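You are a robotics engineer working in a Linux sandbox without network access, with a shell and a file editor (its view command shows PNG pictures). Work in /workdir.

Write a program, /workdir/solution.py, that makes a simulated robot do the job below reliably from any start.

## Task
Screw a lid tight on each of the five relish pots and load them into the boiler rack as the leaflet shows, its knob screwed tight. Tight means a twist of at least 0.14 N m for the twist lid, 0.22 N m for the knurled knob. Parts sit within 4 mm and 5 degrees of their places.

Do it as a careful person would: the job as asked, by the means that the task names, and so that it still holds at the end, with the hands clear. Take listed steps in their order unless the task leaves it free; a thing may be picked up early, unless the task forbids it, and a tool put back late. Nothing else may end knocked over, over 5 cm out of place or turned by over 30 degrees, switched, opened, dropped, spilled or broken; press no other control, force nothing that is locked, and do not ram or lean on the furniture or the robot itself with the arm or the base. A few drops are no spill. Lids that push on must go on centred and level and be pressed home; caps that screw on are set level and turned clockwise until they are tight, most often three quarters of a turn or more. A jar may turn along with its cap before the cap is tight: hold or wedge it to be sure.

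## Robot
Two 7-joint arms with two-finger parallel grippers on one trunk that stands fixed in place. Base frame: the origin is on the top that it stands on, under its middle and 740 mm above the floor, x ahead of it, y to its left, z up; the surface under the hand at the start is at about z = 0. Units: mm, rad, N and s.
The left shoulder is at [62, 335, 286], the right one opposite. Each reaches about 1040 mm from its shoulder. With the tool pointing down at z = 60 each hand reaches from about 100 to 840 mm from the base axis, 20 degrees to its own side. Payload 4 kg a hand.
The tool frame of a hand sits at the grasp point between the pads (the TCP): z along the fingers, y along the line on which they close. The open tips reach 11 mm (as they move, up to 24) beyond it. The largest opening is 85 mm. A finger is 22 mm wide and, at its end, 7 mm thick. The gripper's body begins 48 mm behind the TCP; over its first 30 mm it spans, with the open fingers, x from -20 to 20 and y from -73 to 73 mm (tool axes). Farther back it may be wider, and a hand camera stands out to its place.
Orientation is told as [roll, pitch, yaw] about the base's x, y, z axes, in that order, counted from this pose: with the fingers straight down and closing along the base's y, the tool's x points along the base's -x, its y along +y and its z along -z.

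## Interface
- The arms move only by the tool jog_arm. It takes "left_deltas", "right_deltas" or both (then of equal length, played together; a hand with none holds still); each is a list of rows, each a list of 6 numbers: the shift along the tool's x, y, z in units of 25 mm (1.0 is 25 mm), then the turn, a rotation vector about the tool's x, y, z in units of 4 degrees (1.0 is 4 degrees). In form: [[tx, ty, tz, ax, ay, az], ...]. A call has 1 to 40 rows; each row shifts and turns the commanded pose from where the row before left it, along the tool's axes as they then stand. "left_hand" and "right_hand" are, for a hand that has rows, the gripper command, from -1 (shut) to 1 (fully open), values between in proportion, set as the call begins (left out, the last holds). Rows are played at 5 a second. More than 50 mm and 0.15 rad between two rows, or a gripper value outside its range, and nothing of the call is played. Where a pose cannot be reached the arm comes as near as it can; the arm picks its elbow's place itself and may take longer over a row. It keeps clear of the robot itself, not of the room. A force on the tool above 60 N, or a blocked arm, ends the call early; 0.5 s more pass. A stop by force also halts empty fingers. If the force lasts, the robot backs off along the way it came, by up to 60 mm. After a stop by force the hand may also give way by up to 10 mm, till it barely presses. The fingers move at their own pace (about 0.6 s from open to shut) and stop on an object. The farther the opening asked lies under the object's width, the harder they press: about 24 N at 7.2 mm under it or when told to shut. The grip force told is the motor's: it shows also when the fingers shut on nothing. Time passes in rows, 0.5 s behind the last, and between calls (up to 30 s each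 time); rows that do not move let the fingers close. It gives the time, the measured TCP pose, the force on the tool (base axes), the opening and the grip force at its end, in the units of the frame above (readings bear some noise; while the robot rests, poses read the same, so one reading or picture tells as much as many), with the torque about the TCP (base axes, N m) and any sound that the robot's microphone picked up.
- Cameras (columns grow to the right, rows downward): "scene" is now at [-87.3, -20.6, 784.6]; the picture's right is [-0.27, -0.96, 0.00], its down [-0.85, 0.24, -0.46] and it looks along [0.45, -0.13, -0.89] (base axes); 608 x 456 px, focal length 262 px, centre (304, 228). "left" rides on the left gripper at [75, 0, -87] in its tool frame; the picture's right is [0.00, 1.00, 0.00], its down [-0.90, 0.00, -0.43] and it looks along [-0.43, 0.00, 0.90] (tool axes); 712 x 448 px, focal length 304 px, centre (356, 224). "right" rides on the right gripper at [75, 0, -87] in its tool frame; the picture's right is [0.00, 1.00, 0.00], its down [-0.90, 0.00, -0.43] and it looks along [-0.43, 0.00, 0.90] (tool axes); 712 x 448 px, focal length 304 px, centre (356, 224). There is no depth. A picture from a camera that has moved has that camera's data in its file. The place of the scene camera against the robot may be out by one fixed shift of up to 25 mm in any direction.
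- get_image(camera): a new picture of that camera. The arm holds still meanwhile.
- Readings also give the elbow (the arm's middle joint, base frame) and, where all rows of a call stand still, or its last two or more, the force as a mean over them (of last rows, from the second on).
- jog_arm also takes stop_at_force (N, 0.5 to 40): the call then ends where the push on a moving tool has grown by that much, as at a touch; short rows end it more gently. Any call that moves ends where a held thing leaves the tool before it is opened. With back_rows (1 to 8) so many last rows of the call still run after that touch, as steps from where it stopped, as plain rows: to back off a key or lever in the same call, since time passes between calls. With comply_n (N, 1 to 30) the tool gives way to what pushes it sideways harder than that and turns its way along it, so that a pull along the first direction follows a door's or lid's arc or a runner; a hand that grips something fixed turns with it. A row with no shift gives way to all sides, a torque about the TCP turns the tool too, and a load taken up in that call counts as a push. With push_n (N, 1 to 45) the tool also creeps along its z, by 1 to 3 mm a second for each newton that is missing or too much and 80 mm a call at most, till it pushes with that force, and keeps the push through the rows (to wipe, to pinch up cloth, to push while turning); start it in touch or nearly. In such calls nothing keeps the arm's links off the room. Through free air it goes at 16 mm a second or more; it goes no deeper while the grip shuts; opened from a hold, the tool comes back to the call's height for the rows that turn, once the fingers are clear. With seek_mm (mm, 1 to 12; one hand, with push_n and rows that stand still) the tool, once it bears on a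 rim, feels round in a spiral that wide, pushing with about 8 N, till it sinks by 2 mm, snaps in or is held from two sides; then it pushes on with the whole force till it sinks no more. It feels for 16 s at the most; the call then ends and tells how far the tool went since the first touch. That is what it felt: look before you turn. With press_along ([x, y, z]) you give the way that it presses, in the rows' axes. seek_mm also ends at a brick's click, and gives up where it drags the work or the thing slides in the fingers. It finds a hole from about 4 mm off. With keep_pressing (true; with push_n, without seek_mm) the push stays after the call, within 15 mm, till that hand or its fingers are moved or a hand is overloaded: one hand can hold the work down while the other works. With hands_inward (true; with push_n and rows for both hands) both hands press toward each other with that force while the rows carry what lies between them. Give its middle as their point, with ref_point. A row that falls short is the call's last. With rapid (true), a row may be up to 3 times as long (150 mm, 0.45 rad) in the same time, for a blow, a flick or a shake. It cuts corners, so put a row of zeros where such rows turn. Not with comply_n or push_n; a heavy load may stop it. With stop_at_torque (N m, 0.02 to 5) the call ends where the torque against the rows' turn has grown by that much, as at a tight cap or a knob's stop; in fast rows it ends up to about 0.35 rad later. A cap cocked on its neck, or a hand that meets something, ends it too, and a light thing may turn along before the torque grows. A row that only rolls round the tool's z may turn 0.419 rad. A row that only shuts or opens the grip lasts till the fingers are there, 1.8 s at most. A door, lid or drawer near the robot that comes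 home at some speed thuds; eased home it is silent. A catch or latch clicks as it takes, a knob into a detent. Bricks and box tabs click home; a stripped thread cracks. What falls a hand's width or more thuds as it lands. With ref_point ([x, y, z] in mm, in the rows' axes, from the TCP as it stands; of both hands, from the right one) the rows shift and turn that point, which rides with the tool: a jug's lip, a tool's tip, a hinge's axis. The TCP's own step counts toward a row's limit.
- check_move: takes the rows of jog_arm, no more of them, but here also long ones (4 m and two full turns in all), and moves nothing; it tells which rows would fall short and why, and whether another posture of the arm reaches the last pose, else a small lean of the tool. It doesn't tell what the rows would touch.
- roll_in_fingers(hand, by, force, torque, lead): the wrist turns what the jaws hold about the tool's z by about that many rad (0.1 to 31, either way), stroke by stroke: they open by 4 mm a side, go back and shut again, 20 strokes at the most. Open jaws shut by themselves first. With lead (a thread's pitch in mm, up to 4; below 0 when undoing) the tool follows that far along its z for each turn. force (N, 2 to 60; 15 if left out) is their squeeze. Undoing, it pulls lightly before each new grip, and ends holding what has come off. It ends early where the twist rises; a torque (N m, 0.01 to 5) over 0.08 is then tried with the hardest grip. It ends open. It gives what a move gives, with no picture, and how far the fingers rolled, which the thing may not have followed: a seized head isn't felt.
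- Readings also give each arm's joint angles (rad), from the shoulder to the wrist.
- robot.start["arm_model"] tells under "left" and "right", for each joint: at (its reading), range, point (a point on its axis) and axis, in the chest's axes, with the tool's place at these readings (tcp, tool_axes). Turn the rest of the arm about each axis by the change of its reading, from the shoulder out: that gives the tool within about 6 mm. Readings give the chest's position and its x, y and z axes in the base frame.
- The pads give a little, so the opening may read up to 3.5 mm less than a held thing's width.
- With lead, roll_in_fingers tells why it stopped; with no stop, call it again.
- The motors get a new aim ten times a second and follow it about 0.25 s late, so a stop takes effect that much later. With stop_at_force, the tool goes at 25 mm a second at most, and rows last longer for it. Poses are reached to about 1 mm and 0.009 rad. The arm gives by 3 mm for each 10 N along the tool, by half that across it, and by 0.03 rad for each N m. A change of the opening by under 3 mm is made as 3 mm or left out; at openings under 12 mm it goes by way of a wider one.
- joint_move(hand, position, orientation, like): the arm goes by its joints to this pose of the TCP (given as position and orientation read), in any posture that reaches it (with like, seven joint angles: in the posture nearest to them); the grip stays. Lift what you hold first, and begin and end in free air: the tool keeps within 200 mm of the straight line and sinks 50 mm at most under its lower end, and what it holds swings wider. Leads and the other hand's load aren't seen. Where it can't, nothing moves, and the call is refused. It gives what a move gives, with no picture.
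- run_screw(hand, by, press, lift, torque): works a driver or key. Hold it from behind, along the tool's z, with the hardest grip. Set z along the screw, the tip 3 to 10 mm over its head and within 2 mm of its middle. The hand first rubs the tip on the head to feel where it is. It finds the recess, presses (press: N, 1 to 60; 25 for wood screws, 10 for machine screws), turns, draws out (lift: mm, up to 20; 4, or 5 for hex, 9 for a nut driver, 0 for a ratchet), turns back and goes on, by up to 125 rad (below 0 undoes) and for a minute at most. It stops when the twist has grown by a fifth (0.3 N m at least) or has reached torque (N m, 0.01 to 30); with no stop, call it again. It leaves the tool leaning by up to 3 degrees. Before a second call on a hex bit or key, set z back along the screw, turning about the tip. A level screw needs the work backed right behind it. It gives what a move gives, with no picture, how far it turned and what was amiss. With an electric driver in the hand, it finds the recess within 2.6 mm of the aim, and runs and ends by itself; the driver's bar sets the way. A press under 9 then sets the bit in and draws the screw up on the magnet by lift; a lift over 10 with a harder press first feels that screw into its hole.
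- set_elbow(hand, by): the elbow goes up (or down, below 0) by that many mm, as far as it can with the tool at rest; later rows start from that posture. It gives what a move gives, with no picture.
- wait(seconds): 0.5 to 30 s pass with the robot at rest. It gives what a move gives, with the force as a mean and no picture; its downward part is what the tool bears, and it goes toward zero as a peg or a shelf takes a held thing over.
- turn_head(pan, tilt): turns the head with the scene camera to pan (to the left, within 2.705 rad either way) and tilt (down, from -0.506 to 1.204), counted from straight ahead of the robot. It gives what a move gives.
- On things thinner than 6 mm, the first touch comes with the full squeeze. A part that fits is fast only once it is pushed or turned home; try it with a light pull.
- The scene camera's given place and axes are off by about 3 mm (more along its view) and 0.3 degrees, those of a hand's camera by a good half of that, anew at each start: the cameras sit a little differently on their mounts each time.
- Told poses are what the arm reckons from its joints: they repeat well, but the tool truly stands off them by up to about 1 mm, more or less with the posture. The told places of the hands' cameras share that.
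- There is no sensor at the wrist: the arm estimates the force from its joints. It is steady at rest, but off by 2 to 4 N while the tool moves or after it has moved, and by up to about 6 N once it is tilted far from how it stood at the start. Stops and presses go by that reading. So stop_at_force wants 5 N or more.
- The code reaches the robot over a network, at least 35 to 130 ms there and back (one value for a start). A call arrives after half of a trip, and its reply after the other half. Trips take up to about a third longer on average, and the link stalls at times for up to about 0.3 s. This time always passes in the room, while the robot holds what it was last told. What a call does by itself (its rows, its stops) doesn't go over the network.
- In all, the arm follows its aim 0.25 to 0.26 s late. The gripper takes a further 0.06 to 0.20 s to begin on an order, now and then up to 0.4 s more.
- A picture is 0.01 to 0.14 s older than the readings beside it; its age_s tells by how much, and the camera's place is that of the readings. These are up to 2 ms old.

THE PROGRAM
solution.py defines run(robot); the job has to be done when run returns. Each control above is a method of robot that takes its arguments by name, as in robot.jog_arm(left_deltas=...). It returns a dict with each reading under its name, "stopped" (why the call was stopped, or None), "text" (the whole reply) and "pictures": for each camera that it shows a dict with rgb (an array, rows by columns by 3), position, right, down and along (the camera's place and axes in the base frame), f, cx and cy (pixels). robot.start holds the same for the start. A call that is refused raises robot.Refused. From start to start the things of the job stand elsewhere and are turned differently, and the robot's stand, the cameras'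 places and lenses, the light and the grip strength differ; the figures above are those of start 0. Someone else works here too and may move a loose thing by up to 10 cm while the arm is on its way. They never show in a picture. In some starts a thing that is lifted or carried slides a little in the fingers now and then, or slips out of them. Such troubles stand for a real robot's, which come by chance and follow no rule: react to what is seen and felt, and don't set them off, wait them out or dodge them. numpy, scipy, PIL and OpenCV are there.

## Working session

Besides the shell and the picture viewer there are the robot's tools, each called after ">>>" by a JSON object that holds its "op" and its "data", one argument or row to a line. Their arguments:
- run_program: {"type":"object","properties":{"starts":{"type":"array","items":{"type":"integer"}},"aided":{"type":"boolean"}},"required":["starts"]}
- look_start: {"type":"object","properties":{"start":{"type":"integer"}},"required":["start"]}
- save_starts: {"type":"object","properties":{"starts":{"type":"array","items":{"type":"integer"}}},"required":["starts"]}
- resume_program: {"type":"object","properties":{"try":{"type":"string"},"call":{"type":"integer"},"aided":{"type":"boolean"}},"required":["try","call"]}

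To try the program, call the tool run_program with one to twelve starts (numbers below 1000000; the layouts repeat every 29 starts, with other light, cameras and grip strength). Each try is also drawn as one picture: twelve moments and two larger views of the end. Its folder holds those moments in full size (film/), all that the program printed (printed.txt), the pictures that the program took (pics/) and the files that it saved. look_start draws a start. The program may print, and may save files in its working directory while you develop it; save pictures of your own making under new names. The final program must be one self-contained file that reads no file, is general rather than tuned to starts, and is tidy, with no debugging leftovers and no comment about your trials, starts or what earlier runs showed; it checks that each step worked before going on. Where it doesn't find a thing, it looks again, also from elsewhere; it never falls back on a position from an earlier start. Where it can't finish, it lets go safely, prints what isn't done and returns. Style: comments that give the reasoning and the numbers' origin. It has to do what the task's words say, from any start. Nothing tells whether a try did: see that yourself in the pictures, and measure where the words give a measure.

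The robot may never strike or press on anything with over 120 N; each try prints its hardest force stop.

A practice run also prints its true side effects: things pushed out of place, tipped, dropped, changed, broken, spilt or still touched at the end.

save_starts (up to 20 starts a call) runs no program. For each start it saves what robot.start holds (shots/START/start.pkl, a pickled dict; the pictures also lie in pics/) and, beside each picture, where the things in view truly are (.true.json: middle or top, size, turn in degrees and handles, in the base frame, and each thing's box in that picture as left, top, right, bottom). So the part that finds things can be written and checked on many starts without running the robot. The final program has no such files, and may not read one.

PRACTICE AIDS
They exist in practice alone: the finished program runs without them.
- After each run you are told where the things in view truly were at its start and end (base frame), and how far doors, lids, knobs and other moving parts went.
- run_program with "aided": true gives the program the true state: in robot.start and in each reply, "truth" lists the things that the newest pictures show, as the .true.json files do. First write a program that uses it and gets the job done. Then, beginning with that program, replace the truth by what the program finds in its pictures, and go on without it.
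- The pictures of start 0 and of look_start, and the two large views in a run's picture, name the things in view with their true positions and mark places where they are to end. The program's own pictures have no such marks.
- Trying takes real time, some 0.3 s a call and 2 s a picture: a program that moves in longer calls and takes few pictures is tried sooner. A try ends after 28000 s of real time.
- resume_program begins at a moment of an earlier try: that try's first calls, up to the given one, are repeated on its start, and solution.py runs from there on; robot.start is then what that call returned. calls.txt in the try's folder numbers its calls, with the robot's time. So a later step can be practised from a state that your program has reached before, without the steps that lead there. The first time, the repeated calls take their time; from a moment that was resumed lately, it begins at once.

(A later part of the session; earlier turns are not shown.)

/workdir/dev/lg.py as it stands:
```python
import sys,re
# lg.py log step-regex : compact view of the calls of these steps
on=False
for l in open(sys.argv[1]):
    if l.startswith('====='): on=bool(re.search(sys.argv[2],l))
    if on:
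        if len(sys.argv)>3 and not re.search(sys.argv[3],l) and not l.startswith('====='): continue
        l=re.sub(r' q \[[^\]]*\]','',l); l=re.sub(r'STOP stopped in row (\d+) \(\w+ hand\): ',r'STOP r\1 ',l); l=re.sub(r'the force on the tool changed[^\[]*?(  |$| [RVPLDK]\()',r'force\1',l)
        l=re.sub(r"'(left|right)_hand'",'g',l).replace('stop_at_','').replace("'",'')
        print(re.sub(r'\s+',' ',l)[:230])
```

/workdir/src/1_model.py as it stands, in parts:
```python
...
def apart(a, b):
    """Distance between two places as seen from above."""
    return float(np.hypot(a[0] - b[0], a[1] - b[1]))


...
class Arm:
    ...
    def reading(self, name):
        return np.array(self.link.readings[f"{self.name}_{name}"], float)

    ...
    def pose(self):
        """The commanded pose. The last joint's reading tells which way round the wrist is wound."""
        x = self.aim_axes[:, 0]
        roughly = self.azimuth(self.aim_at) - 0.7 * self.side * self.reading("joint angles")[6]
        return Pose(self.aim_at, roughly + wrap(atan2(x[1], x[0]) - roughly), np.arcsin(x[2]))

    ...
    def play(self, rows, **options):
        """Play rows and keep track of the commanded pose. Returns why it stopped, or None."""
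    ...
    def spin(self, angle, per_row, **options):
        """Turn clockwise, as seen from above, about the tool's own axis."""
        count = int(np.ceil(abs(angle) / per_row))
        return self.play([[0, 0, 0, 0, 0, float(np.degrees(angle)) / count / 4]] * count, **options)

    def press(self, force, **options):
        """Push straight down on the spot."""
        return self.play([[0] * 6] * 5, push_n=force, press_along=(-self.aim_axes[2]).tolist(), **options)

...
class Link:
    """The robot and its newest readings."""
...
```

View /workdir/runs/018_start15/film.png

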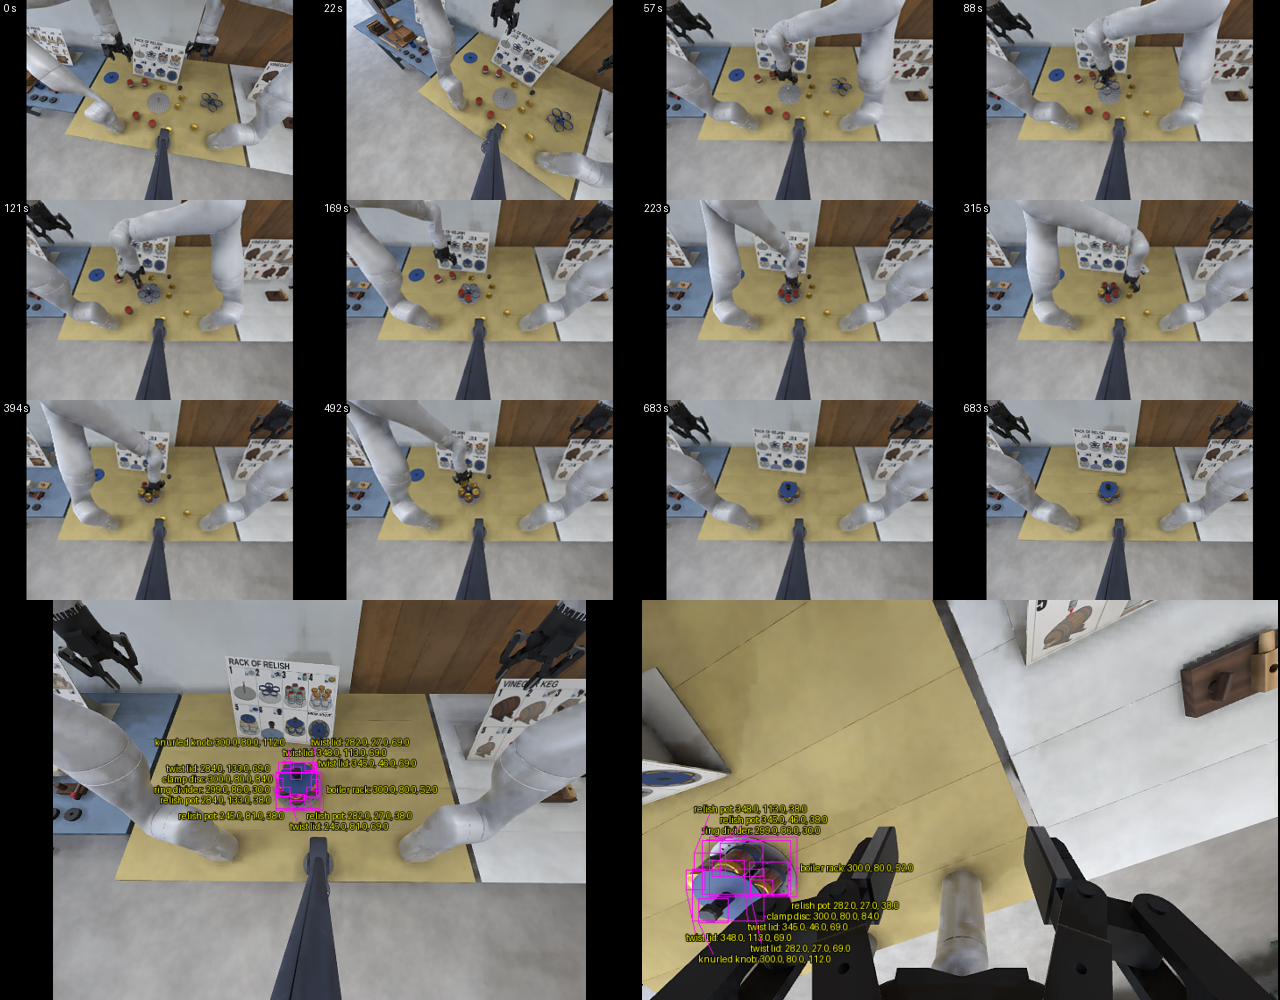

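```bash
cd /workdir && for s in 27 10 11; do python dev/lg.py runs/018_start$s/log.txt "tightening the knob" | sed 's/R(.*K(/K(/' | tail -9 | head -6; done; for s in 11 15; do python dev/lg.py runs/018_start$s/log.txt "lid" "spin|press|tighten_lid/feel" | sed -E 's/ V\([^)]*\)//' | cut -c1-200; done
```

```text
426 844.2 r set_e tighten_knob/lift_elbow dz0 a0 {by: 300} [275.9, -16.1, 132.8] F [-1.0, -1.1, 2.2] Tz 0.28 w 48.0 0.1 [right hand out of reach, approached as far as the arm can: row 1] R(275,-16,0 y-98 t0) V(274,-11,4 y-170 t0) 
427 845.5 r tighten_knob/go dz1 a0 [274.8, -15.7, 131.2] F [-0.8, -0.7, 1.3] Tz 0.22 w 48.0 0.0 K(275,-16,94 y89 t0) 
428 846.9 r tighten_knob/grip dz0 a0 {g: -1.0} [274.8, -16.0, 131.3] F [-0.1, -1.1, 0.6] Tz 0.24 w 35.2 41.8 K(275,-16,94 y88 t0) 
429 851.2 r tighten_knob/spin dz0 a225 {torque: 0.3} [276.3, -15.9, 131.1] F [0.4, -0.9, -0.8] Tz -0.23 w 35.2 42.0 STOP r17 the torque grew by the amount asked; the commanded pose is now the measured on R(275,-16,0 y-98 t0) V(274
430 852.6 r tighten_knob/spin dz0 a5 [276.3, -16.0, 131.1] F [-0.8, -2.4, 1.0] Tz 0.76 w 35.2 42.1 K(275,-16,93 y-74 t0) 
431 853.9 r tighten_knob/grip dz0 a0 {g: 0.13} [276.3, -16.0, 131.1] F [-1.3, 0.6, 1.1] Tz 0.23 w 48.0 0.1 K(275,-16,93 y-74 t0) 
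409 777.2 r set_e tighten_knob/lift_elbow dz0 a0 {by: 300} [498.6, -188.9, 132.0] F [0.1, 1.5, 2.0] Tz 0.03 w 48.1 0.0 [right hand out of reach, approached as far as the arm can: row 1] R(499,-189,0 y17 t0) V(495,-185,4 y-126 t0) 
410 778.4 r tighten_knob/go dz1 a0 [497.2, -187.9, 130.8] F [-0.2, 0.5, 2.2] Tz 0.07 w 48.1 0.0 K(499,-189,94 y-149 t0) 
411 780.1 r tighten_knob/grip dz0 a0 {g: -1.0} [497.3, -187.8, 130.8] F [-0.2, 0.7, 2.2] Tz 0.08 w 35.3 34.3 K(499,-189,94 y-149 t0) 
412 784.0 r tighten_knob/spin dz0 a225 {torque: 0.3} [498.7, -188.9, 130.0] F [0.2, 2.2, 2.1] Tz -0.59 w 35.3 32.9 STOP r17 the torque grew by the amount asked; the commanded pose is now the measured on R(499,-189,0 y17 t0) V(495,
413 785.4 r tighten_knob/spin dz0 a5 [498.9, -189.0, 130.0] F [1.5, -0.4, 2.0] Tz 0.6 w 35.3 33.4 K(499,-189,93 y59 t0) 
414 786.5 r tighten_knob/grip dz0 a0 {g: 0.13} [498.8, -188.9, 130.0] F [2.7, 1.0, 2.1] Tz -0.04 w 48.1 0.0 K(499,-189,93 y59 t0) 
398 808.0 r set_e tighten_knob/lift_elbow dz0 a0 {by: 300} [265.6, -100.6, 132.0] F [-0.5, -0.6, 0.3] Tz 0.12 w 48.5 0.2 [right hand out of reach, approached as far as the arm can: row 1] R(266,-100,0 y-90 t0) V(264,-94,4 y-161 t0
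399 809.2 r tighten_knob/go dz1 a-0 [266.6, -100.7, 131.1] F [-0.6, -0.1, 0.7] Tz 0.1 w 48.5 0.1 K(266,-100,94 y55 t0) 
400 810.6 r tighten_knob/grip dz0 a0 {g: -1.0} [266.6, -100.9, 131.2] F [0.3, -0.5, 1.8] Tz 0.1 w 35.5 19.9 K(266,-100,94 y55 t0) 
401 814.6 r tighten_knob/spin dz0 a225 {torque: 0.3} [267.3, -100.6, 131.1] F [0.1, 0.4, 1.3] Tz -0.08 w 35.1 19.8 STOP r17 the torque grew by the amount asked; the commanded pose is now the measured on R(266,-100,0 y-89 t0) V(264
402 816.1 r tighten_knob/spin dz0 a5 [266.5, -100.6, 130.9] F [1.0, -0.4, -0.5] Tz 0.6 w 35.5 20.1 K(266,-100,93 y-94 t0) 
403 817.3 r tighten_knob/grip dz0 a0 {g: 0.13} [266.5, -100.6, 130.9] F [0.5, -0.2, -1.2] Tz 0.07 w 48.5 0.1 K(266,-100,93 y-94 t0) 
===== setting lid 1 call 147 real 657 cpu 11 
166 320.2 r set_lid/press dz0 a0 {push_n: 6} [248.8, -45.8, 89.5] F [-0.6, 0.8, 5.7] Tz -0.01 w 52.2 19.4 P(248,-46,4 y125 t0) L(248,-46,66 y135 t0) 
167 325.2 r set_lid/spin dz0 a170 {push_n: 6} [247.7, -45.9, 86.8] F [-1.5, -0.2, 3.8] Tz 0.24 w 52.2 19.2 P(247,-45,4 y118 t1) L(247,-45,63 y-35 t1) 
===== tightening lid 1 call 169 real 768 cpu 13 
172 335.1 r tighten_lid/feel dz9 a-0 {force: 7} [247.6, -45.5, 97.3] F [0.0, -0.7, 2.3] Tz 0.14 w 34.0 0.1 STOP r5 force P(247,-45,4 y118 t0) L(247,-45,63 y-35 t0) 
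173 336.7 r tighten_lid/press dz0 a0 {push_n: 25} [247.6, -44.8, 96.7] F [-2.6, -5.0, 24.7] Tz 0.14 w 36.3 4.2 P(247,-45,4 y118 t0) L(247,-45,63 y-35 t0) 
174 337.8 r tighten_lid/spin dz0 a70 {push_n: 25, torque: 0.17} [247.6, -44.9, 97.4] F [-0.7, -1.9, 5.0] Tz 0.18 w 34.0 0.2 STOP r3 the torque grew by the amount asked; the commanded pose is now the m
175 339.1 r tighten_lid/spin dz0 a12 {push_n: 25} [248.4, -44.2, 96.5] F [-2.5, -2.7, 25.2] Tz 0.24 w 36.6 4.2 P(247,-45,4 y117 t0) L(247,-45,63 y-49 t0) 
===== setting lid 2 call 177 real 806 cpu 13 
195 375.1 l set_lid/press dz0 a0 {push_n: 6} [209.8, -99.4, 89.5] F [-0.7, 1.3, 6.6] Tz -0.03 w 52.2 19.7 P(210,-99,4 y-111 t0) L(210,-99,66 y158 t0) 
196 380.1 l set_lid/spin dz0 a170 {push_n: 6} [209.7, -99.8, 86.8] F [-0.7, -0.2, 3.9] Tz 0.12 w 51.4 18.9 P(210,-100,4 y-120 t0) L(210,-100,63 y-11 t0) 
===== tightening lid 2 call 198 real 932 cpu 14 
204 393.6 l tighten_lid/feel dz9 a-0 {force: 7} [209.2, -99.0, 97.4] F [-0.7, -0.9, 0.6] Tz -0.07 w 34.0 0.2 STOP r5 force P(210,-99,4 y-120 t0) L(210,-99,63 y-11 t0) 
205 396.0 l tighten_lid/press dz0 a0 {push_n: 25} [208.7, -100.6, 96.9] F [-2.7, 5.5, 26.5] Tz -0.1 w 33.3 3.2 P(210,-100,4 y-120 t0) L(210,-100,63 y-11 t0) 
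206 397.1 l tighten_lid/spin dz0 a70 {push_n: 25, torque: 0.17} [207.9, -100.9, 97.5] F [-0.5, -0.9, 1.9] Tz 0.02 w 30.7 0.6 STOP r3 the torque grew by the amount asked; the commanded pose is now the 
207 398.5 l tighten_lid/spin dz0 a12 {push_n: 25} [208.4, -102.0, 96.7] F [-3.1, 4.7, 25.0] Tz 0.14 w 33.3 4.0 P(210,-100,4 y-121 t0) L(210,-100,63 y-23 t0) 
===== setting lid 3 call 209 real 987 cpu 14 
228 436.4 r set_lid/press dz0 a0 {push_n: 6} [248.7, -153.8, 89.5] F [-1.2, -0.4, 3.7] Tz 0.01 w 52.5 19.4 P(249,-154,4 y128 t0) L(249,-154,66 y15 t0) 
229 441.4 r set_lid/spin dz0 a170 {push_n: 6} [249.1, -153.8, 86.6] F [-0.2, 1.3, 7.2] Tz 0.13 w 52.5 19.7 P(249,-153,4 y113 t0) L(249,-153,63 y-156 t0) 
===== tightening lid 3 call 231 real 1111 cpu 16 
236 453.8 r tighten_lid/feel dz9 a0 {force: 7} [249.6, -153.0, 97.7] F [-1.1, 1.2, 0.6] Tz -0.05 w 33.7 0.4 STOP r5 force P(249,-153,4 y113 t0) L(249,-153,64 y-156 t0) 
237 455.4 r tighten_lid/press dz0 a0 {push_n: 25} [250.3, -152.7, 96.9] F [-2.3, -0.8, 24.4] Tz -0.05 w 36.3 4.0 P(249,-153,4 y113 t0) L(249,-153,63 y-156 t0) 
238 456.9 r tighten_lid/spin dz0 a70 {push_n: 25, torque: 0.17} [250.0, -152.6, 97.4] F [0.4, -0.3, 1.9] Tz 0.06 w 36.6 1.4 STOP r4 the torque grew by the amount asked; the commanded pose is now the m
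239 459.3 r tighten_lid/spin dz0 a12 {push_n: 25} [250.8, -152.8, 96.5] F [0.3, -3.3, 27.8] Tz 0.19 w 34.4 4.7 P(249,-153,4 y113 t0) L(249,-153,63 y-174 t0) 
===== setting lid 4 call 241 real 1159 cpu 16 
260 497.6 l set_lid/press dz0 a0 {push_n: 6} [311.6, -132.8, 89.5] F [-0.6, 1.7, 6.2] Tz 0.08 w 52.5 19.8 P(312,-133,4 y18 t0) L(312,-133,66 y48 t0) 
261 502.6 l set_lid/spin dz0 a170 {push_n: 6} [312.0, -133.2, 86.4] F [-0.9, 2.3, 5.6] Tz 0.13 w 52.5 19.9 P(312,-134,4 y14 t0) L(312,-134,63 y-122 t0) 
===== tightening lid 4 call 263 real 1274 cpu 17 
267 513.9 l tighten_lid/feel dz9 a0 {force: 7} [311.2, -134.1, 97.3] F [-0.4, -0.5, 0.2] Tz 0.01 w 33.7 0.1 STOP r5 force P(312,-134,4 y14 t0) L(312,-134,63 y-122 t0) 
268 516.0 l tighten_lid/press dz0 a0 {push_n: 25} [311.5, -136.3, 96.7] F [-4.0, 4.0, 24.6] Tz 0.02 w 34.8 4.8 P(312,-134,4 y14 t0) L(312,-134,63 y-122 t0) 
269 517.0 l tighten_lid/spin dz0 a70 {push_n: 25, torque: 0.17} [312.3, -136.6, 97.3] F [0.2, -0.6, -0.8] Tz 0.02 w 35.1 0.0 STOP r2 the torque grew by the amount asked; the commanded pose is now the 
270 518.9 l tighten_lid/spin dz0 a12 {push_n: 25} [311.3, -139.1, 96.4] F [-2.3, 1.9, 20.1] Tz 0.0 w 35.9 0.0 P(312,-134,4 y13 t0) L(312,-134,63 y-128 t0) 
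===== setting lid 5 call 272 real 1330 cpu 17 
292 556.5 r set_lid/press dz0 a0 {push_n: 6} [311.1, -65.8, 89.8] F [-1.4, -1.8, 8.0] Tz 0.08 w 52.2 18.7 P(311,-66,4 y-47 t0) L(311,-66,66 y-166 t0) 
293 561.6 r set_lid/spin dz0 a170 {push_n: 6} [311.4, -65.8, 86.9] F [0.1, 0.9, 5.3] Tz 0.15 w 51.4 19.2 P(311,-65,4 y-54 t0) L(311,-65,63 y25 t0) 
===== tightening lid 5 call 295 real 1456 cpu 19 
299 572.6 r tighten_lid/feel dz9 a-0 {force: 7} [311.5, -66.0, 97.7] F [-0.2, 0.8, 1.4] Tz 0.14 w 34.0 0.1 STOP r5 force P(311,-65,4 y-54 t0) L(311,-65,63 y25 t0) 
300 574.3 r tighten_lid/press dz0 a0 {push_n: 25} [312.5, -66.2, 96.6] F [-3.1, -4.1, 26.3] Tz 0.19 w 36.6 4.5 P(311,-65,4 y-54 t0) L(311,-65,63 y25 t0) 
301 576.8 r tighten_lid/spin dz0 a70 {push_n: 25, torque: 0.17} [311.8, -65.6, 97.4] F [-1.5, -0.1, 4.7] Tz 0.15 w 34.0 0.0 STOP r6 the torque grew by the amount asked; the commanded pose is now the m
302 578.3 r tighten_lid/spin dz0 a12 {push_n: 25} [313.4, -64.5, 96.3] F [-3.8, -2.6, 24.2] Tz 0.3 w 37.4 4.5 P(311,-65,4 y-56 t0) L(311,-65,63 y5 t0) 
===== setting lid 1 call 147 real 559 cpu 10 
161 286.0 l set_lid/press dz0 a0 {push_n: 6} [284.2, 133.5, 89.2] F [0.5, 2.5, 6.3] Tz -0.09 w 52.0 33.2 P(284,134,4 y161 t0) L(284,134,66 y44 t0) 
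162 291.0 l set_lid/spin dz0 a170 {push_n: 6} [284.1, 132.5, 86.5] F [-0.2, 2.5, 5.0] Tz 0.13 w 52.0 33.8 P(284,133,4 y152 t0) L(284,133,63 y-126 t0) 
===== tightening lid 1 call 164 real 652 cpu 12 
170 303.9 l tighten_lid/feel dz9 a-0 {force: 7} [284.1, 131.9, 97.6] F [1.7, -0.4, 0.6] Tz 0.04 w 34.0 0.1 STOP r5 force P(284,133,4 y152 t0) L(284,133,63 y-126 t0) 
171 306.1 l tighten_lid/press dz0 a0 {push_n: 25} [285.0, 131.0, 96.8] F [-0.7, 1.3, 24.1] Tz -0.04 w 33.2 3.8 P(284,133,4 y152 t0) L(284,133,63 y-126 t0) 
172 307.0 l tighten_lid/spin dz0 a70 {push_n: 25, torque: 0.17} [285.1, 130.9, 97.8] F [1.6, 0.6, 3.0] Tz -0.04 w 31.6 0.0 STOP r2 the torque grew by the amount asked; the commanded pose is now the me
173 308.6 l tighten_lid/spin dz0 a12 {push_n: 25} [286.8, 129.4, 97.1] F [0.7, 1.9, 23.6] Tz 0.24 w 32.8 3.9 P(284,133,4 y152 t0) L(284,133,63 y-132 t0) 
===== setting lid 2 call 175 real 697 cpu 12 
192 334.9 l set_lid/press dz0 a0 {push_n: 6} [244.0, 82.1, 89.6] F [0.4, 2.3, 5.9] Tz 0.03 w 52.4 34.3 P(244,83,4 y23 t0) L(244,83,66 y-108 t0) 
193 339.9 l set_lid/spin dz0 a170 {push_n: 6} [244.2, 80.6, 86.6] F [3.0, -0.3, 4.2] Tz 0.1 w 52.0 33.6 P(244,81,4 y11 t0) L(244,81,63 y82 t0) 
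===== tightening lid 2 call 195 real 789 cpu 13 
198 349.3 l tighten_lid/feel dz9 a-0 {force: 7} [245.1, 80.2, 97.8] F [-0.2, 0.6, 1.1] Tz -0.04 w 34.0 0.2 STOP r5 force P(244,81,4 y11 t0) L(244,81,63 y82 t0) 
199 351.4 l tighten_lid/press dz0 a0 {push_n: 25} [245.2, 79.0, 97.1] F [-1.6, 2.9, 22.7] Tz 0.03 w 33.2 3.1 P(244,81,4 y11 t0) L(244,81,63 y82 t0) 
200 352.6 l tighten_lid/spin dz0 a70 {push_n: 25, torque: 0.17} [245.7, 79.0, 97.6] F [0.3, 1.5, 2.2] Tz -0.02 w 31.6 0.2 STOP r3 the torque grew by the amount asked; the commanded pose is now the mea
201 354.0 l tighten_lid/spin dz0 a12 {push_n: 25} [246.5, 76.6, 96.9] F [-0.3, 1.0, 23.6] Tz 0.24 w 33.2 3.4 P(244,81,4 y11 t0) L(244,81,63 y73 t0) 
===== setting lid 3 call 203 real 833 cpu 13 
217 379.1 l set_lid/press dz0 a0 {push_n: 6} [281.0, 27.5, 89.6] F [0.9, 1.2, 5.5] Tz 0.0 w 51.6 33.6 P(281,28,4 y176 t0) L(281,28,66 y26 t0) 
218 384.0 l set_lid/spin dz0 a170 {push_n: 6} [282.2, 26.9, 86.9] F [2.1, 1.8, 6.0] Tz 0.04 w 51.6 33.5 P(282,27,4 y167 t0) L(282,27,63 y-143 t0) 
===== tightening lid 3 call 220 real 933 cpu 14 
223 393.7 l tighten_lid/feel dz9 a0 {force: 7} [282.7, 27.2, 97.8] F [0.7, 1.8, 1.2] Tz 0.06 w 34.0 0.1 STOP r5 force P(282,27,4 y167 t0) L(282,27,63 y-144 t0) 
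224 395.8 l tighten_lid/press dz0 a0 {push_n: 25} [283.4, 25.4, 97.5] F [-1.8, 4.0, 22.4] Tz 0.04 w 32.0 4.0 P(282,27,4 y167 t0) L(282,27,63 y-144 t0) 
225 397.4 l tighten_lid/spin dz0 a70 {push_n: 25, torque: 0.17} [283.5, 24.8, 97.8] F [1.5, 1.8, 1.0] Tz 0.02 w 30.8 0.2 STOP r4 the torque grew by the amount asked; the commanded pose is now the meas
226 398.8 l tighten_lid/spin dz0 a12 {push_n: 25} [284.4, 22.9, 97.0] F [-2.5, 2.3, 26.0] Tz 0.22 w 32.4 4.0 P(282,27,4 y166 t0) L(282,27,63 y-154 t0) 
===== setting lid 4 call 228 real 978 cpu 14 
260 451.4 l set_lid/press dz0 a0 {push_n: 6} [345.1, 46.9, 90.2] F [0.0, 1.6, 6.9] Tz -0.06 w 51.6 34.2 P(345,47,4 y-92 t0) L(345,47,66 y-13 t0) 
261 456.4 l set_lid/spin dz0 a170 {push_n: 6} [344.8, 44.7, 87.6] F [0.0, -0.8, 7.4] Tz 0.03 w 51.6 33.4 P(345,45,4 y-103 t0) L(345,45,63 y177 t0) 
===== tightening lid 4 call 263 real 1150 cpu 17 
266 466.2 l tighten_lid/feel dz9 a-0 {force: 7} [345.2, 44.4, 97.9] F [0.0, 2.0, 0.7] Tz -0.11 w 33.6 0.2 STOP r5 force P(345,46,4 y-103 t0) L(345,46,63 y177 t0) 
267 468.3 l tighten_lid/press dz0 a0 {push_n: 25} [346.3, 43.1, 97.4] F [-2.8, 3.4, 24.5] Tz -0.04 w 32.0 3.6 P(345,46,4 y-103 t0) L(345,46,63 y177 t0) 
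268 469.4 l tighten_lid/spin dz0 a70 {push_n: 25, torque: 0.17} [346.0, 42.8, 97.9] F [-0.9, 2.4, 3.0] Tz -0.05 w 30.8 0.1 STOP r3 the torque grew by the amount asked; the commanded pose is now the me
269 470.7 l tighten_lid/spin dz0 a12 {push_n: 25} [347.7, 41.1, 97.2] F [-2.5, 3.1, 23.2] Tz 0.04 w 32.0 2.8 P(345,45,4 y-103 t0) L(345,45,63 y170 t0) 
===== setting lid 5 call 271 real 1190 cpu 18 
285 495.3 l set_lid/press dz0 a0 {push_n: 6} [347.4, 112.9, 90.0] F [-1.5, 1.3, 7.1] Tz 0.01 w 52.4 33.7 P(347,113,4 y30 t0) L(347,113,66 y-173 t0) 
286 500.2 l set_lid/spin dz0 a170 {push_n: 6} [348.4, 112.2, 87.3] F [1.0, 0.7, 6.3] Tz 0.1 w 52.4 33.8 P(348,113,4 y24 t0) L(348,113,63 y17 t0) 
===== tightening lid 5 call 288 real 1281 cpu 19 
291 509.9 l tighten_lid/feel dz9 a-0 {force: 7} [349.0, 111.7, 97.7] F [0.2, 1.2, -0.4] Tz -0.04 w 34.4 0.1 STOP r5 force P(348,113,4 y24 t0) L(348,113,63 y17 t0) 
292 512.0 l tighten_lid/press dz0 a0 {push_n: 25} [349.8, 110.3, 96.9] F [-2.1, 3.2, 23.8] Tz -0.03 w 33.2 3.9 P(349,113,4 y23 t0) L(349,113,63 y17 t0) 
293 513.0 l tighten_lid/spin dz0 a70 {push_n: 25, torque: 0.17} [350.0, 110.4, 97.7] F [1.4, 1.7, 2.1] Tz -0.06 w 31.6 0.2 STOP r2 the torque grew by the amount asked; the commanded pose is now the me
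294 514.3 l tighten_lid/spin dz0 a12 {push_n: 25} [351.9, 108.1, 97.1] F [-0.1, 1.0, 23.4] Tz 0.09 w 33.2 3.7 P(349,112,4 y23 t0) L(349,112,63 y12 t0) 
```

```bash
cd /workdir && cat src/1_model.py > solution.py && cat >> solution.py <<'E'

def run(robot):
    link=Link(robot); a=Arm(link,'left'); a.opening=a.opening_sent=34.0
    def show(tag):
        o=link.readings
        tr=' '.join('%s(%d,%d,%d y%d)'%(t['name'][-4:],*t['centre'][:2],t['foot_top_z'][0],t['yaw']) for t in o['truth'] if apart(t['centre'],a.at)<20 or t['name'] in('ring divider','boiler rack'))
        print(tag,a.at,a.reading('wrist_force'),a.reading('ft_torque')[2],a.width,round(np.degrees(a.pose.yaw)),tr)
    a.press(25); show('press')
    for i in range(14):
        a.spin(radians(4),radians(2),push_n=25); show(i)
    a.spin(radians(-6),radians(2),push_n=25); show('back')
    a.play([[0,0,-0.3,0,0,0]]*3); show('up')
E
```

```text
(no output)
```

>>> {"op": "resume_program", "data": {
  "try": "runs/018_start15",
  "call": 170,
  "aided": true
}}

```text
start 15: the program ran to its end; ended at 325 s after 17 calls; force stops 0; side effects: none; picture: runs/019_start15/film.png
truly, at the start (base frame, mm): boiler rack middle [300.0, 80.0, 52.0], turned -90.0 degrees; ring divider middle [365.0, -324.0, 26.0], turned 136.0 degrees; relish pot middle [421.0, 339.0, 34.0], turned -54.0 degrees; relish pot middle [109.0, 90.0, 34.0], turned 136.0 degrees; relish pot middle [452.0, 223.0, 34.0], turned -90.0 degrees; relish pot middle [149.0, 216.0, 34.0], turned 89.0 degrees; clamp disc middle [483.0, 548.0, 9.0], turned 54.0 degrees; twist lid middle [91.0, -25.0, 6.0], turned -96.0 degrees; twist lid middle [137.0, -203.0, 6.0], turned 155.0 degrees; twist lid middle [282.0,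 -76.0, 6.0], turned -157.0 degrees; twist lid middle [365.0, -102.0, 6.0], turned -90.0 degrees; twist lid middle [448.0, 71.0, 6.0], turned -12.0 degrees; knurled knob middle [454.0, -80.0, 17.0], turned 156.0 degrees; leaflet middle [621.0, 143.0, 133.0], turned -97.0 degrees
truly, at the end (base frame, mm): boiler rack middle [300.0, 80.0, 52.0], turned -90.0 degrees; ring divider middle [299.0, 86.0, 30.0], turned -163.0 degrees; relish pot middle [345.0, 46.0, 38.0], turned -92.0 degrees; relish pot middle [284.0, 133.0, 38.0], turned 150.0 degrees; relish pot middle [347.0, 113.0, 38.0], turned 30.0 degrees; relish pot middle [281.0, 27.0, 38.0], turned 176.0 degrees; relish pot middle [243.0, 82.0, 38.0], turned 22.0 degrees; clamp disc middle [483.0, 548.0, 9.0], turned 54.0 degrees; twist lid middle [91.0, -25.0, 6.0], turned -96.0 degrees; twist lid middle [137.0, -203.0, 6.0], turned 155.0 degrees; twist lid middle [282.0, -76.0, 6.0], turned -157.0 degrees; twist lid middle [365.0, -102.0, 6.0], turned -90.0 degrees; twist lid middle [284.0, 133.0, 69.0], turned -137.0 degrees; knurled knob middle [454.0, -80.0, 17.0], turned 156.0 degrees; leaflet middle [621.0, 143.0, 133.0], turned -97.0 degrees
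press [285.1 131.1  96.8] [-0.7  1.3 24.1] -0.04 33.2 -38 rack(300,80,0 y-90) ider(298,86,4 y-163)  pot(284,133,4 y152)  lid(284,133,63 y-126)
0 [285.2 131.3  96.8] [ 0.5  2.3 22.7] 0.13 32.8 -42 rack(300,80,0 y-90) ider(298,86,4 y-163)  pot(284,133,4 y152)  lid(284,133,63 y-129)
1 [285.9 130.7  96.6] [-0.6  0.4 24.9] 0.12 33.2 -46 rack(300,80,0 y-90) ider(298,86,4 y-163)  pot(284,133,4 y152)  lid(284,133,63 y-130)
2 [285.9 130.2  96.6] [-0.2  0.4 23.8] 0.18 33.2 -50 rack(300,80,0 y-90) ider(298,86,4 y-163)  pot(284,133,4 y151)  lid(284,133,63 y-132)
3 [285.6 129.5  96.3] [-1.  -0.8 24.8] 0.06 33.6 -54 rack(300,80,0 y-90) ider(299,86,4 y-163)  pot(284,133,4 y151)  lid(284,133,63 y-133)
4 [286.  129.4  96.1] [ 0.1 -0.3 24.6] 0.13 34.0 -58 rack(300,80,0 y-90) ider(299,86,4 y-163)  pot(284,133,4 y151)  lid(284,133,63 y-133)
5 [286.  129.8  95.2] [ 1.6  0.2 16.7] 0.05 34.0 -62 rack(300,80,0 y-90) ider(299,86,4 y-163)  pot(284,133,4 y151)  lid(284,133,63 y-133)
6 [286.2 130.   91.5] [ 0.7  0.1 18.3] -0.01 39.2 -66 rack(300,80,0 y-90) ider(299,86,4 y-163)  pot(284,133,4 y151)  lid(284,133,63 y-133)
7 [285.8 130.   89.5] [ 0.1  0.  19.7] -0.02 39.2 -70 rack(300,80,0 y-90) ider(299,86,4 y-163)  pot(284,133,4 y151)  lid(284,133,63 y-133)
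8 [285.9 130.2  88.3] [-0.1  0.1 22.2] 0.03 39.6 -74 rack(300,80,0 y-90) ider(299,86,4 y-163)  pot(284,133,4 y150)  lid(284,133,63 y-134)
9 [285.8 129.9  87.5] [-0.9  1.2 24.9] 0.17 40.8 -78 rack(300,80,0 y-90) ider(299,86,4 y-163)  pot(284,133,4 y150)  lid(284,133,63 y-135)
10 [285.7 130.   87.3] [-1.   0.7 25.8] 0.13 41.2 -82 rack(300,80,0 y-90) ider(299,86,4 y-163)  pot(284,133,4 y150)  lid(284,133,63 y-135)
11 [285.7 130.   87.1] [-1.5 -0.1 25.9] 0.09 41.2 -86 rack(300,80,0 y-90) ider(299,86,4 y-163)  pot(284,133,4 y150)  lid(284,133,63 y-136)
12 [285.7 129.9  87.3] [-0.7  1.5 26.3] 0.02 41.2 -90 rack(300,80,0 y-90) ider(299,86,4 y-163)  pot(284,133,4 y150)  lid(284,133,63 y-137)
13 [285.7 130.1  87.4] [-0.3 -0.3 24.7] -0.05 40.8 -94 rack(300,80,0 y-90) ider(299,86,4 y-163)  pot(284,133,4 y149)  lid(284,133,63 y-138)
back [285.7 129.9  87.7] [ 0.3  1.1 25. ] -0.14 40.4 -88 rack(300,80,0 y-90) ider(299,86,4 y-163)  pot(284,133,4 y150)  lid(284,133,63 y-137)
up [284.7 132.4 101.3] [0.2 0.5 0.4] -0.04 33.6 -88 rack(300,80,0 y-90) ider(299,86,4 y-163)  pot(284,133,4 y150)  lid(284,133,63 y-137)
```

```bash
cd /workdir; for r in 007 008 009 010 012 013; do echo "== $r"; wc -l runs/${r}_start27/printed.txt; done; cut -c1-190 runs/009_start27/printed.txt | head -90
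```

```text
== 007
26 runs/007_start27/printed.txt
== 008
74 runs/008_start27/printed.txt
== 009
45 runs/009_start27/printed.txt
== 010
112 runs/010_start27/printed.txt
== 012
51 runs/012_start27/printed.txt
== 013
74 runs/013_start27/printed.txt
go left [350. 335. 300.] err [-0.8 -1.2  1.2] [ 0.29 -0.   -0.21] None t 116.6 F [1.0, -1.7, 1.9] T [0.37, 0.16, -0.03] w 60.7 0.0
go right [ 263. -180.  220.] err [-0.5  0.3  0. ] [-0.29  0.   -0.15] None t 118.4 F [-0.3, -0.9, 1.1] T [0.28, 0.0, 0.12] w 85.1 0.0
go right [ 263. -180.   80.] err [-0.1  0.2  0.3] [ 0.4  -0.11 -0.1 ] None t 119.9 F [0.3, -0.7, -1.2] T [0.16, 0.03, 0.19] w 85.1 0.1
   fine 122.3 [263.0, -179.4, 79.4] [-0.005, 0.0, -2.485] F [-0.2, -0.2, 0.7] T [0.12, -0.05, 0.19] w 85.1 0.0  []
   grip 70.0 124.1 [263.2, -180.4, 79.2] [-0.005, 0.0, -2.485] F [-1.1, 0.5, 0.8] T [0.02, -0.13, 0.24] w 70.4 0.1  []
go right [ 263.  -180.    21.9] err [ 0.1 -0.1  0.4] [-0.11 -0.11  0.13] None t 125.1 F [-1.5, -1.6, 0.4] T [0.35, -0.18, 0.29] w 70.4 0.1
   fine 127.5 [263.1, -179.9, 21.8] [0.003, 0.002, -2.487] F [0.4, -1.4, -0.7] T [0.4, 0.14, 0.28] w 70.4 0.0  []
   grip 0.0 129.6 [263.2, -179.9, 21.8] [0.003, 0.002, -2.487] F [0.4, -1.5, -0.6] T [0.41, 0.14, 0.28] w 51.7 42.2  []
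go right [ 263. -180.  140.] err [0.7 0.4 0.6] [ 0.23 -0.17  0.25] None t 130.8 F [-0.2, -1.6, 1.8] T [0.26, 0.01, 0.26] w 51.7 42.3
go right [219. -20. 140.] err [-1.   0.2  0.1] [ 0.   0.  -0.1] None t 136.3 F [0.5, -0.2, -0.2] T [0.13, 0.07, 0.27] w 51.7 41.8
[0.372, 0.548, -1.012, 2.053, 0.614, 0.876, 1.819]
go right [219.  -20.   99.9] err [-0.5 -0.7 -0.5] [ 0.   0.  -0.1] None t 137.7 F [-1.1, -0.9, -0.1] T [0.15, -0.07, 0.2] w 51.7 41.4
   fine 140.2 [219.6, -19.5, 99.4] [0.0, 0.0, 0.41] F [-0.1, 0.1, 0.5] T [0.05, 0.02, 0.2] w 51.7 42.2  []
   rel 20 0 {'stop_at_force': 6} 143.2 [219.3, -20.4, 87.9] [0.002, 0.0, 0.41] F [0.1, -0.8, 1.1] T [0.11, 0.06, 0.18] w 51.7 41.7 stopped in row 10 (right hand): the force on the tool chang
       [('relish pot', [219.0, -21.0, 38.0], -35.0, 0), ('twist lid', [219.0, -20.0, 72.0], 58.0, 0)]
       [('boiler rack', [275.0, -17.0, 52.0], -97.0, 0), ('ring divider', [273.0, -12.0, 30.0], -160.0, 0)]
   rel 0 20 {'push_n': 10} 144.6 [219.5, -20.3, 87.4] [0.002, 0.002, 0.065] F [-1.0, -3.8, 13.0] T [0.21, 0.2, 0.27] w 51.7 42.0  []
       [('relish pot', [219.0, -20.0, 38.0], -35.0, 0), ('twist lid', [219.0, -20.0, 71.0], 38.0, 0)]
   rel 0 20 {'push_n': 10} 146.0 [219.7, -20.2, 87.2] [0.002, 0.0, -0.283] F [-0.6, -1.6, 9.5] T [-0.02, -0.03, 0.18] w 51.7 42.0  []
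       [('relish pot', [219.0, -20.0, 38.0], -35.0, 0), ('twist lid', [219.0, -20.0, 71.0], 18.0, 0)]
   rel 0 20 {'push_n': 10} 147.4 [219.7, -20.1, 86.9] [0.002, 0.0, -0.632] F [-1.3, -2.1, 9.1] T [0.16, -0.03, 0.23] w 51.7 41.2  []
       [('relish pot', [219.0, -20.0, 38.0], -35.0, 0), ('twist lid', [219.0, -20.0, 71.0], -2.0, 0)]
   rel 0 20 {'push_n': 10} 148.9 [219.5, -19.8, 86.5] [0.004, 0.0, -0.981] F [-0.5, -2.3, 8.2] T [0.24, 0.11, 0.28] w 51.7 41.8  []
       [('relish pot', [219.0, -20.0, 38.0], -35.0, 0), ('twist lid', [219.0, -20.0, 70.0], -22.0, 0)]
   rel 0 20 {'push_n': 10} 150.3 [219.6, -19.6, 86.2] [0.004, 0.0, -1.327] F [0.0, -2.7, 10.0] T [0.23, 0.18, 0.33] w 51.7 41.7  []
       [('relish pot', [219.0, -20.0, 38.0], -36.0, 0), ('twist lid', [219.0, -20.0, 70.0], -42.0, 0)]
   rel 0 20 {'push_n': 10} 151.7 [219.9, -19.7, 85.7] [0.003, 0.0, -1.679] F [-1.1, -3.2, 10.0] T [0.09, -0.05, 0.25] w 51.7 41.9  []
       [('relish pot', [219.0, -20.0, 38.0], -36.0, 0), ('twist lid', [219.0, -20.0, 70.0], -62.0, 0)]
   rel 0 20 {'push_n': 10} 153.2 [220.0, -19.6, 85.4] [0.004, 0.0, -2.025] F [-0.6, -2.8, 9.2] T [0.25, 0.04, 0.24] w 51.7 41.8  []
       [('relish pot', [220.0, -20.0, 38.0], -36.0, 0), ('twist lid', [219.0, -20.0, 69.0], -82.0, 0)]
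   rel 0 20 {'push_n': 10} 154.6 [219.9, -19.4, 85.3] [0.004, 0.002, -2.374] F [-0.6, -3.6, 9.2] T [0.2, 0.04, 0.4] w 51.7 41.7  []
       [('relish pot', [219.0, -20.0, 38.0], -36.0, 0), ('twist lid', [219.0, -20.0, 69.0], -102.0, 0)]
   rel 0 20 {'push_n': 10} 156.1 [220.3, -19.3, 85.1] [0.0, 0.003, -2.719] F [0.3, -2.6, 9.7] T [0.07, -0.18, 0.18] w 51.7 41.7  []
       [('relish pot', [220.0, -20.0, 38.0], -44.0, 0), ('twist lid', [220.0, -20.0, 69.0], -122.0, 0)]
   rel 0 20 {'push_n': 10} 157.6 [220.8, -19.6, 84.9] [0.0, 0.004, -3.068] F [1.0, -2.3, 11.3] T [0.04, 0.05, 0.3] w 51.7 41.7  []
       [('relish pot', [220.0, -20.0, 38.0], -61.0, 0), ('twist lid', [220.0, -20.0, 69.0], -142.0, 0)]
   rel 0 20 {'push_n': 10} 159.0 [219.7, -19.8, 84.8] [-0.002, 0.002, 2.862] F [-1.1, -2.6, 10.4] T [0.07, -0.03, 0.29] w 51.7 41.5  []
       [('relish pot', [219.0, -20.0, 38.0], -81.0, 0), ('twist lid', [219.0, -20.0, 69.0], -162.0, 0)]
   rel 0 20 {'push_n': 10} 160.6 [219.9, -19.7, 84.7] [-0.003, 0.003, 2.517] F [1.0, -1.8, 8.6] T [0.1, 0.07, 0.44] w 51.7 42.0  []
       [('relish pot', [219.0, -20.0, 38.0], -100.0, 0), ('twist lid', [219.0, -20.0, 69.0], 178.0, 0)]
   rel 0 20 {'push_n': 10} 162.1 [220.4, -18.8, 84.7] [-0.002, 0.0, 2.164] F [-0.4, -1.7, 12.0] T [0.16, -0.02, 0.29] w 51.7 42.0  []
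       [('relish pot', [220.0, -19.0, 38.0], -120.0, 0), ('twist lid', [220.0, -19.0, 69.0], 158.0, 0)]
   rel 0 20 {'push_n': 10} 163.5 [219.9, -19.1, 84.7] [-0.002, 0.0, 1.815] F [-1.3, -0.3, 8.9] T [0.11, 0.08, 0.32] w 51.7 42.3  []
       [('relish pot', [219.0, -19.0, 38.0], -140.0, 0), ('twist lid', [219.0, -19.0, 69.0], 138.0, 0)]
[1.459, 0.485, 0.49, 2.152, -0.405, 0.59, -2.004]
```

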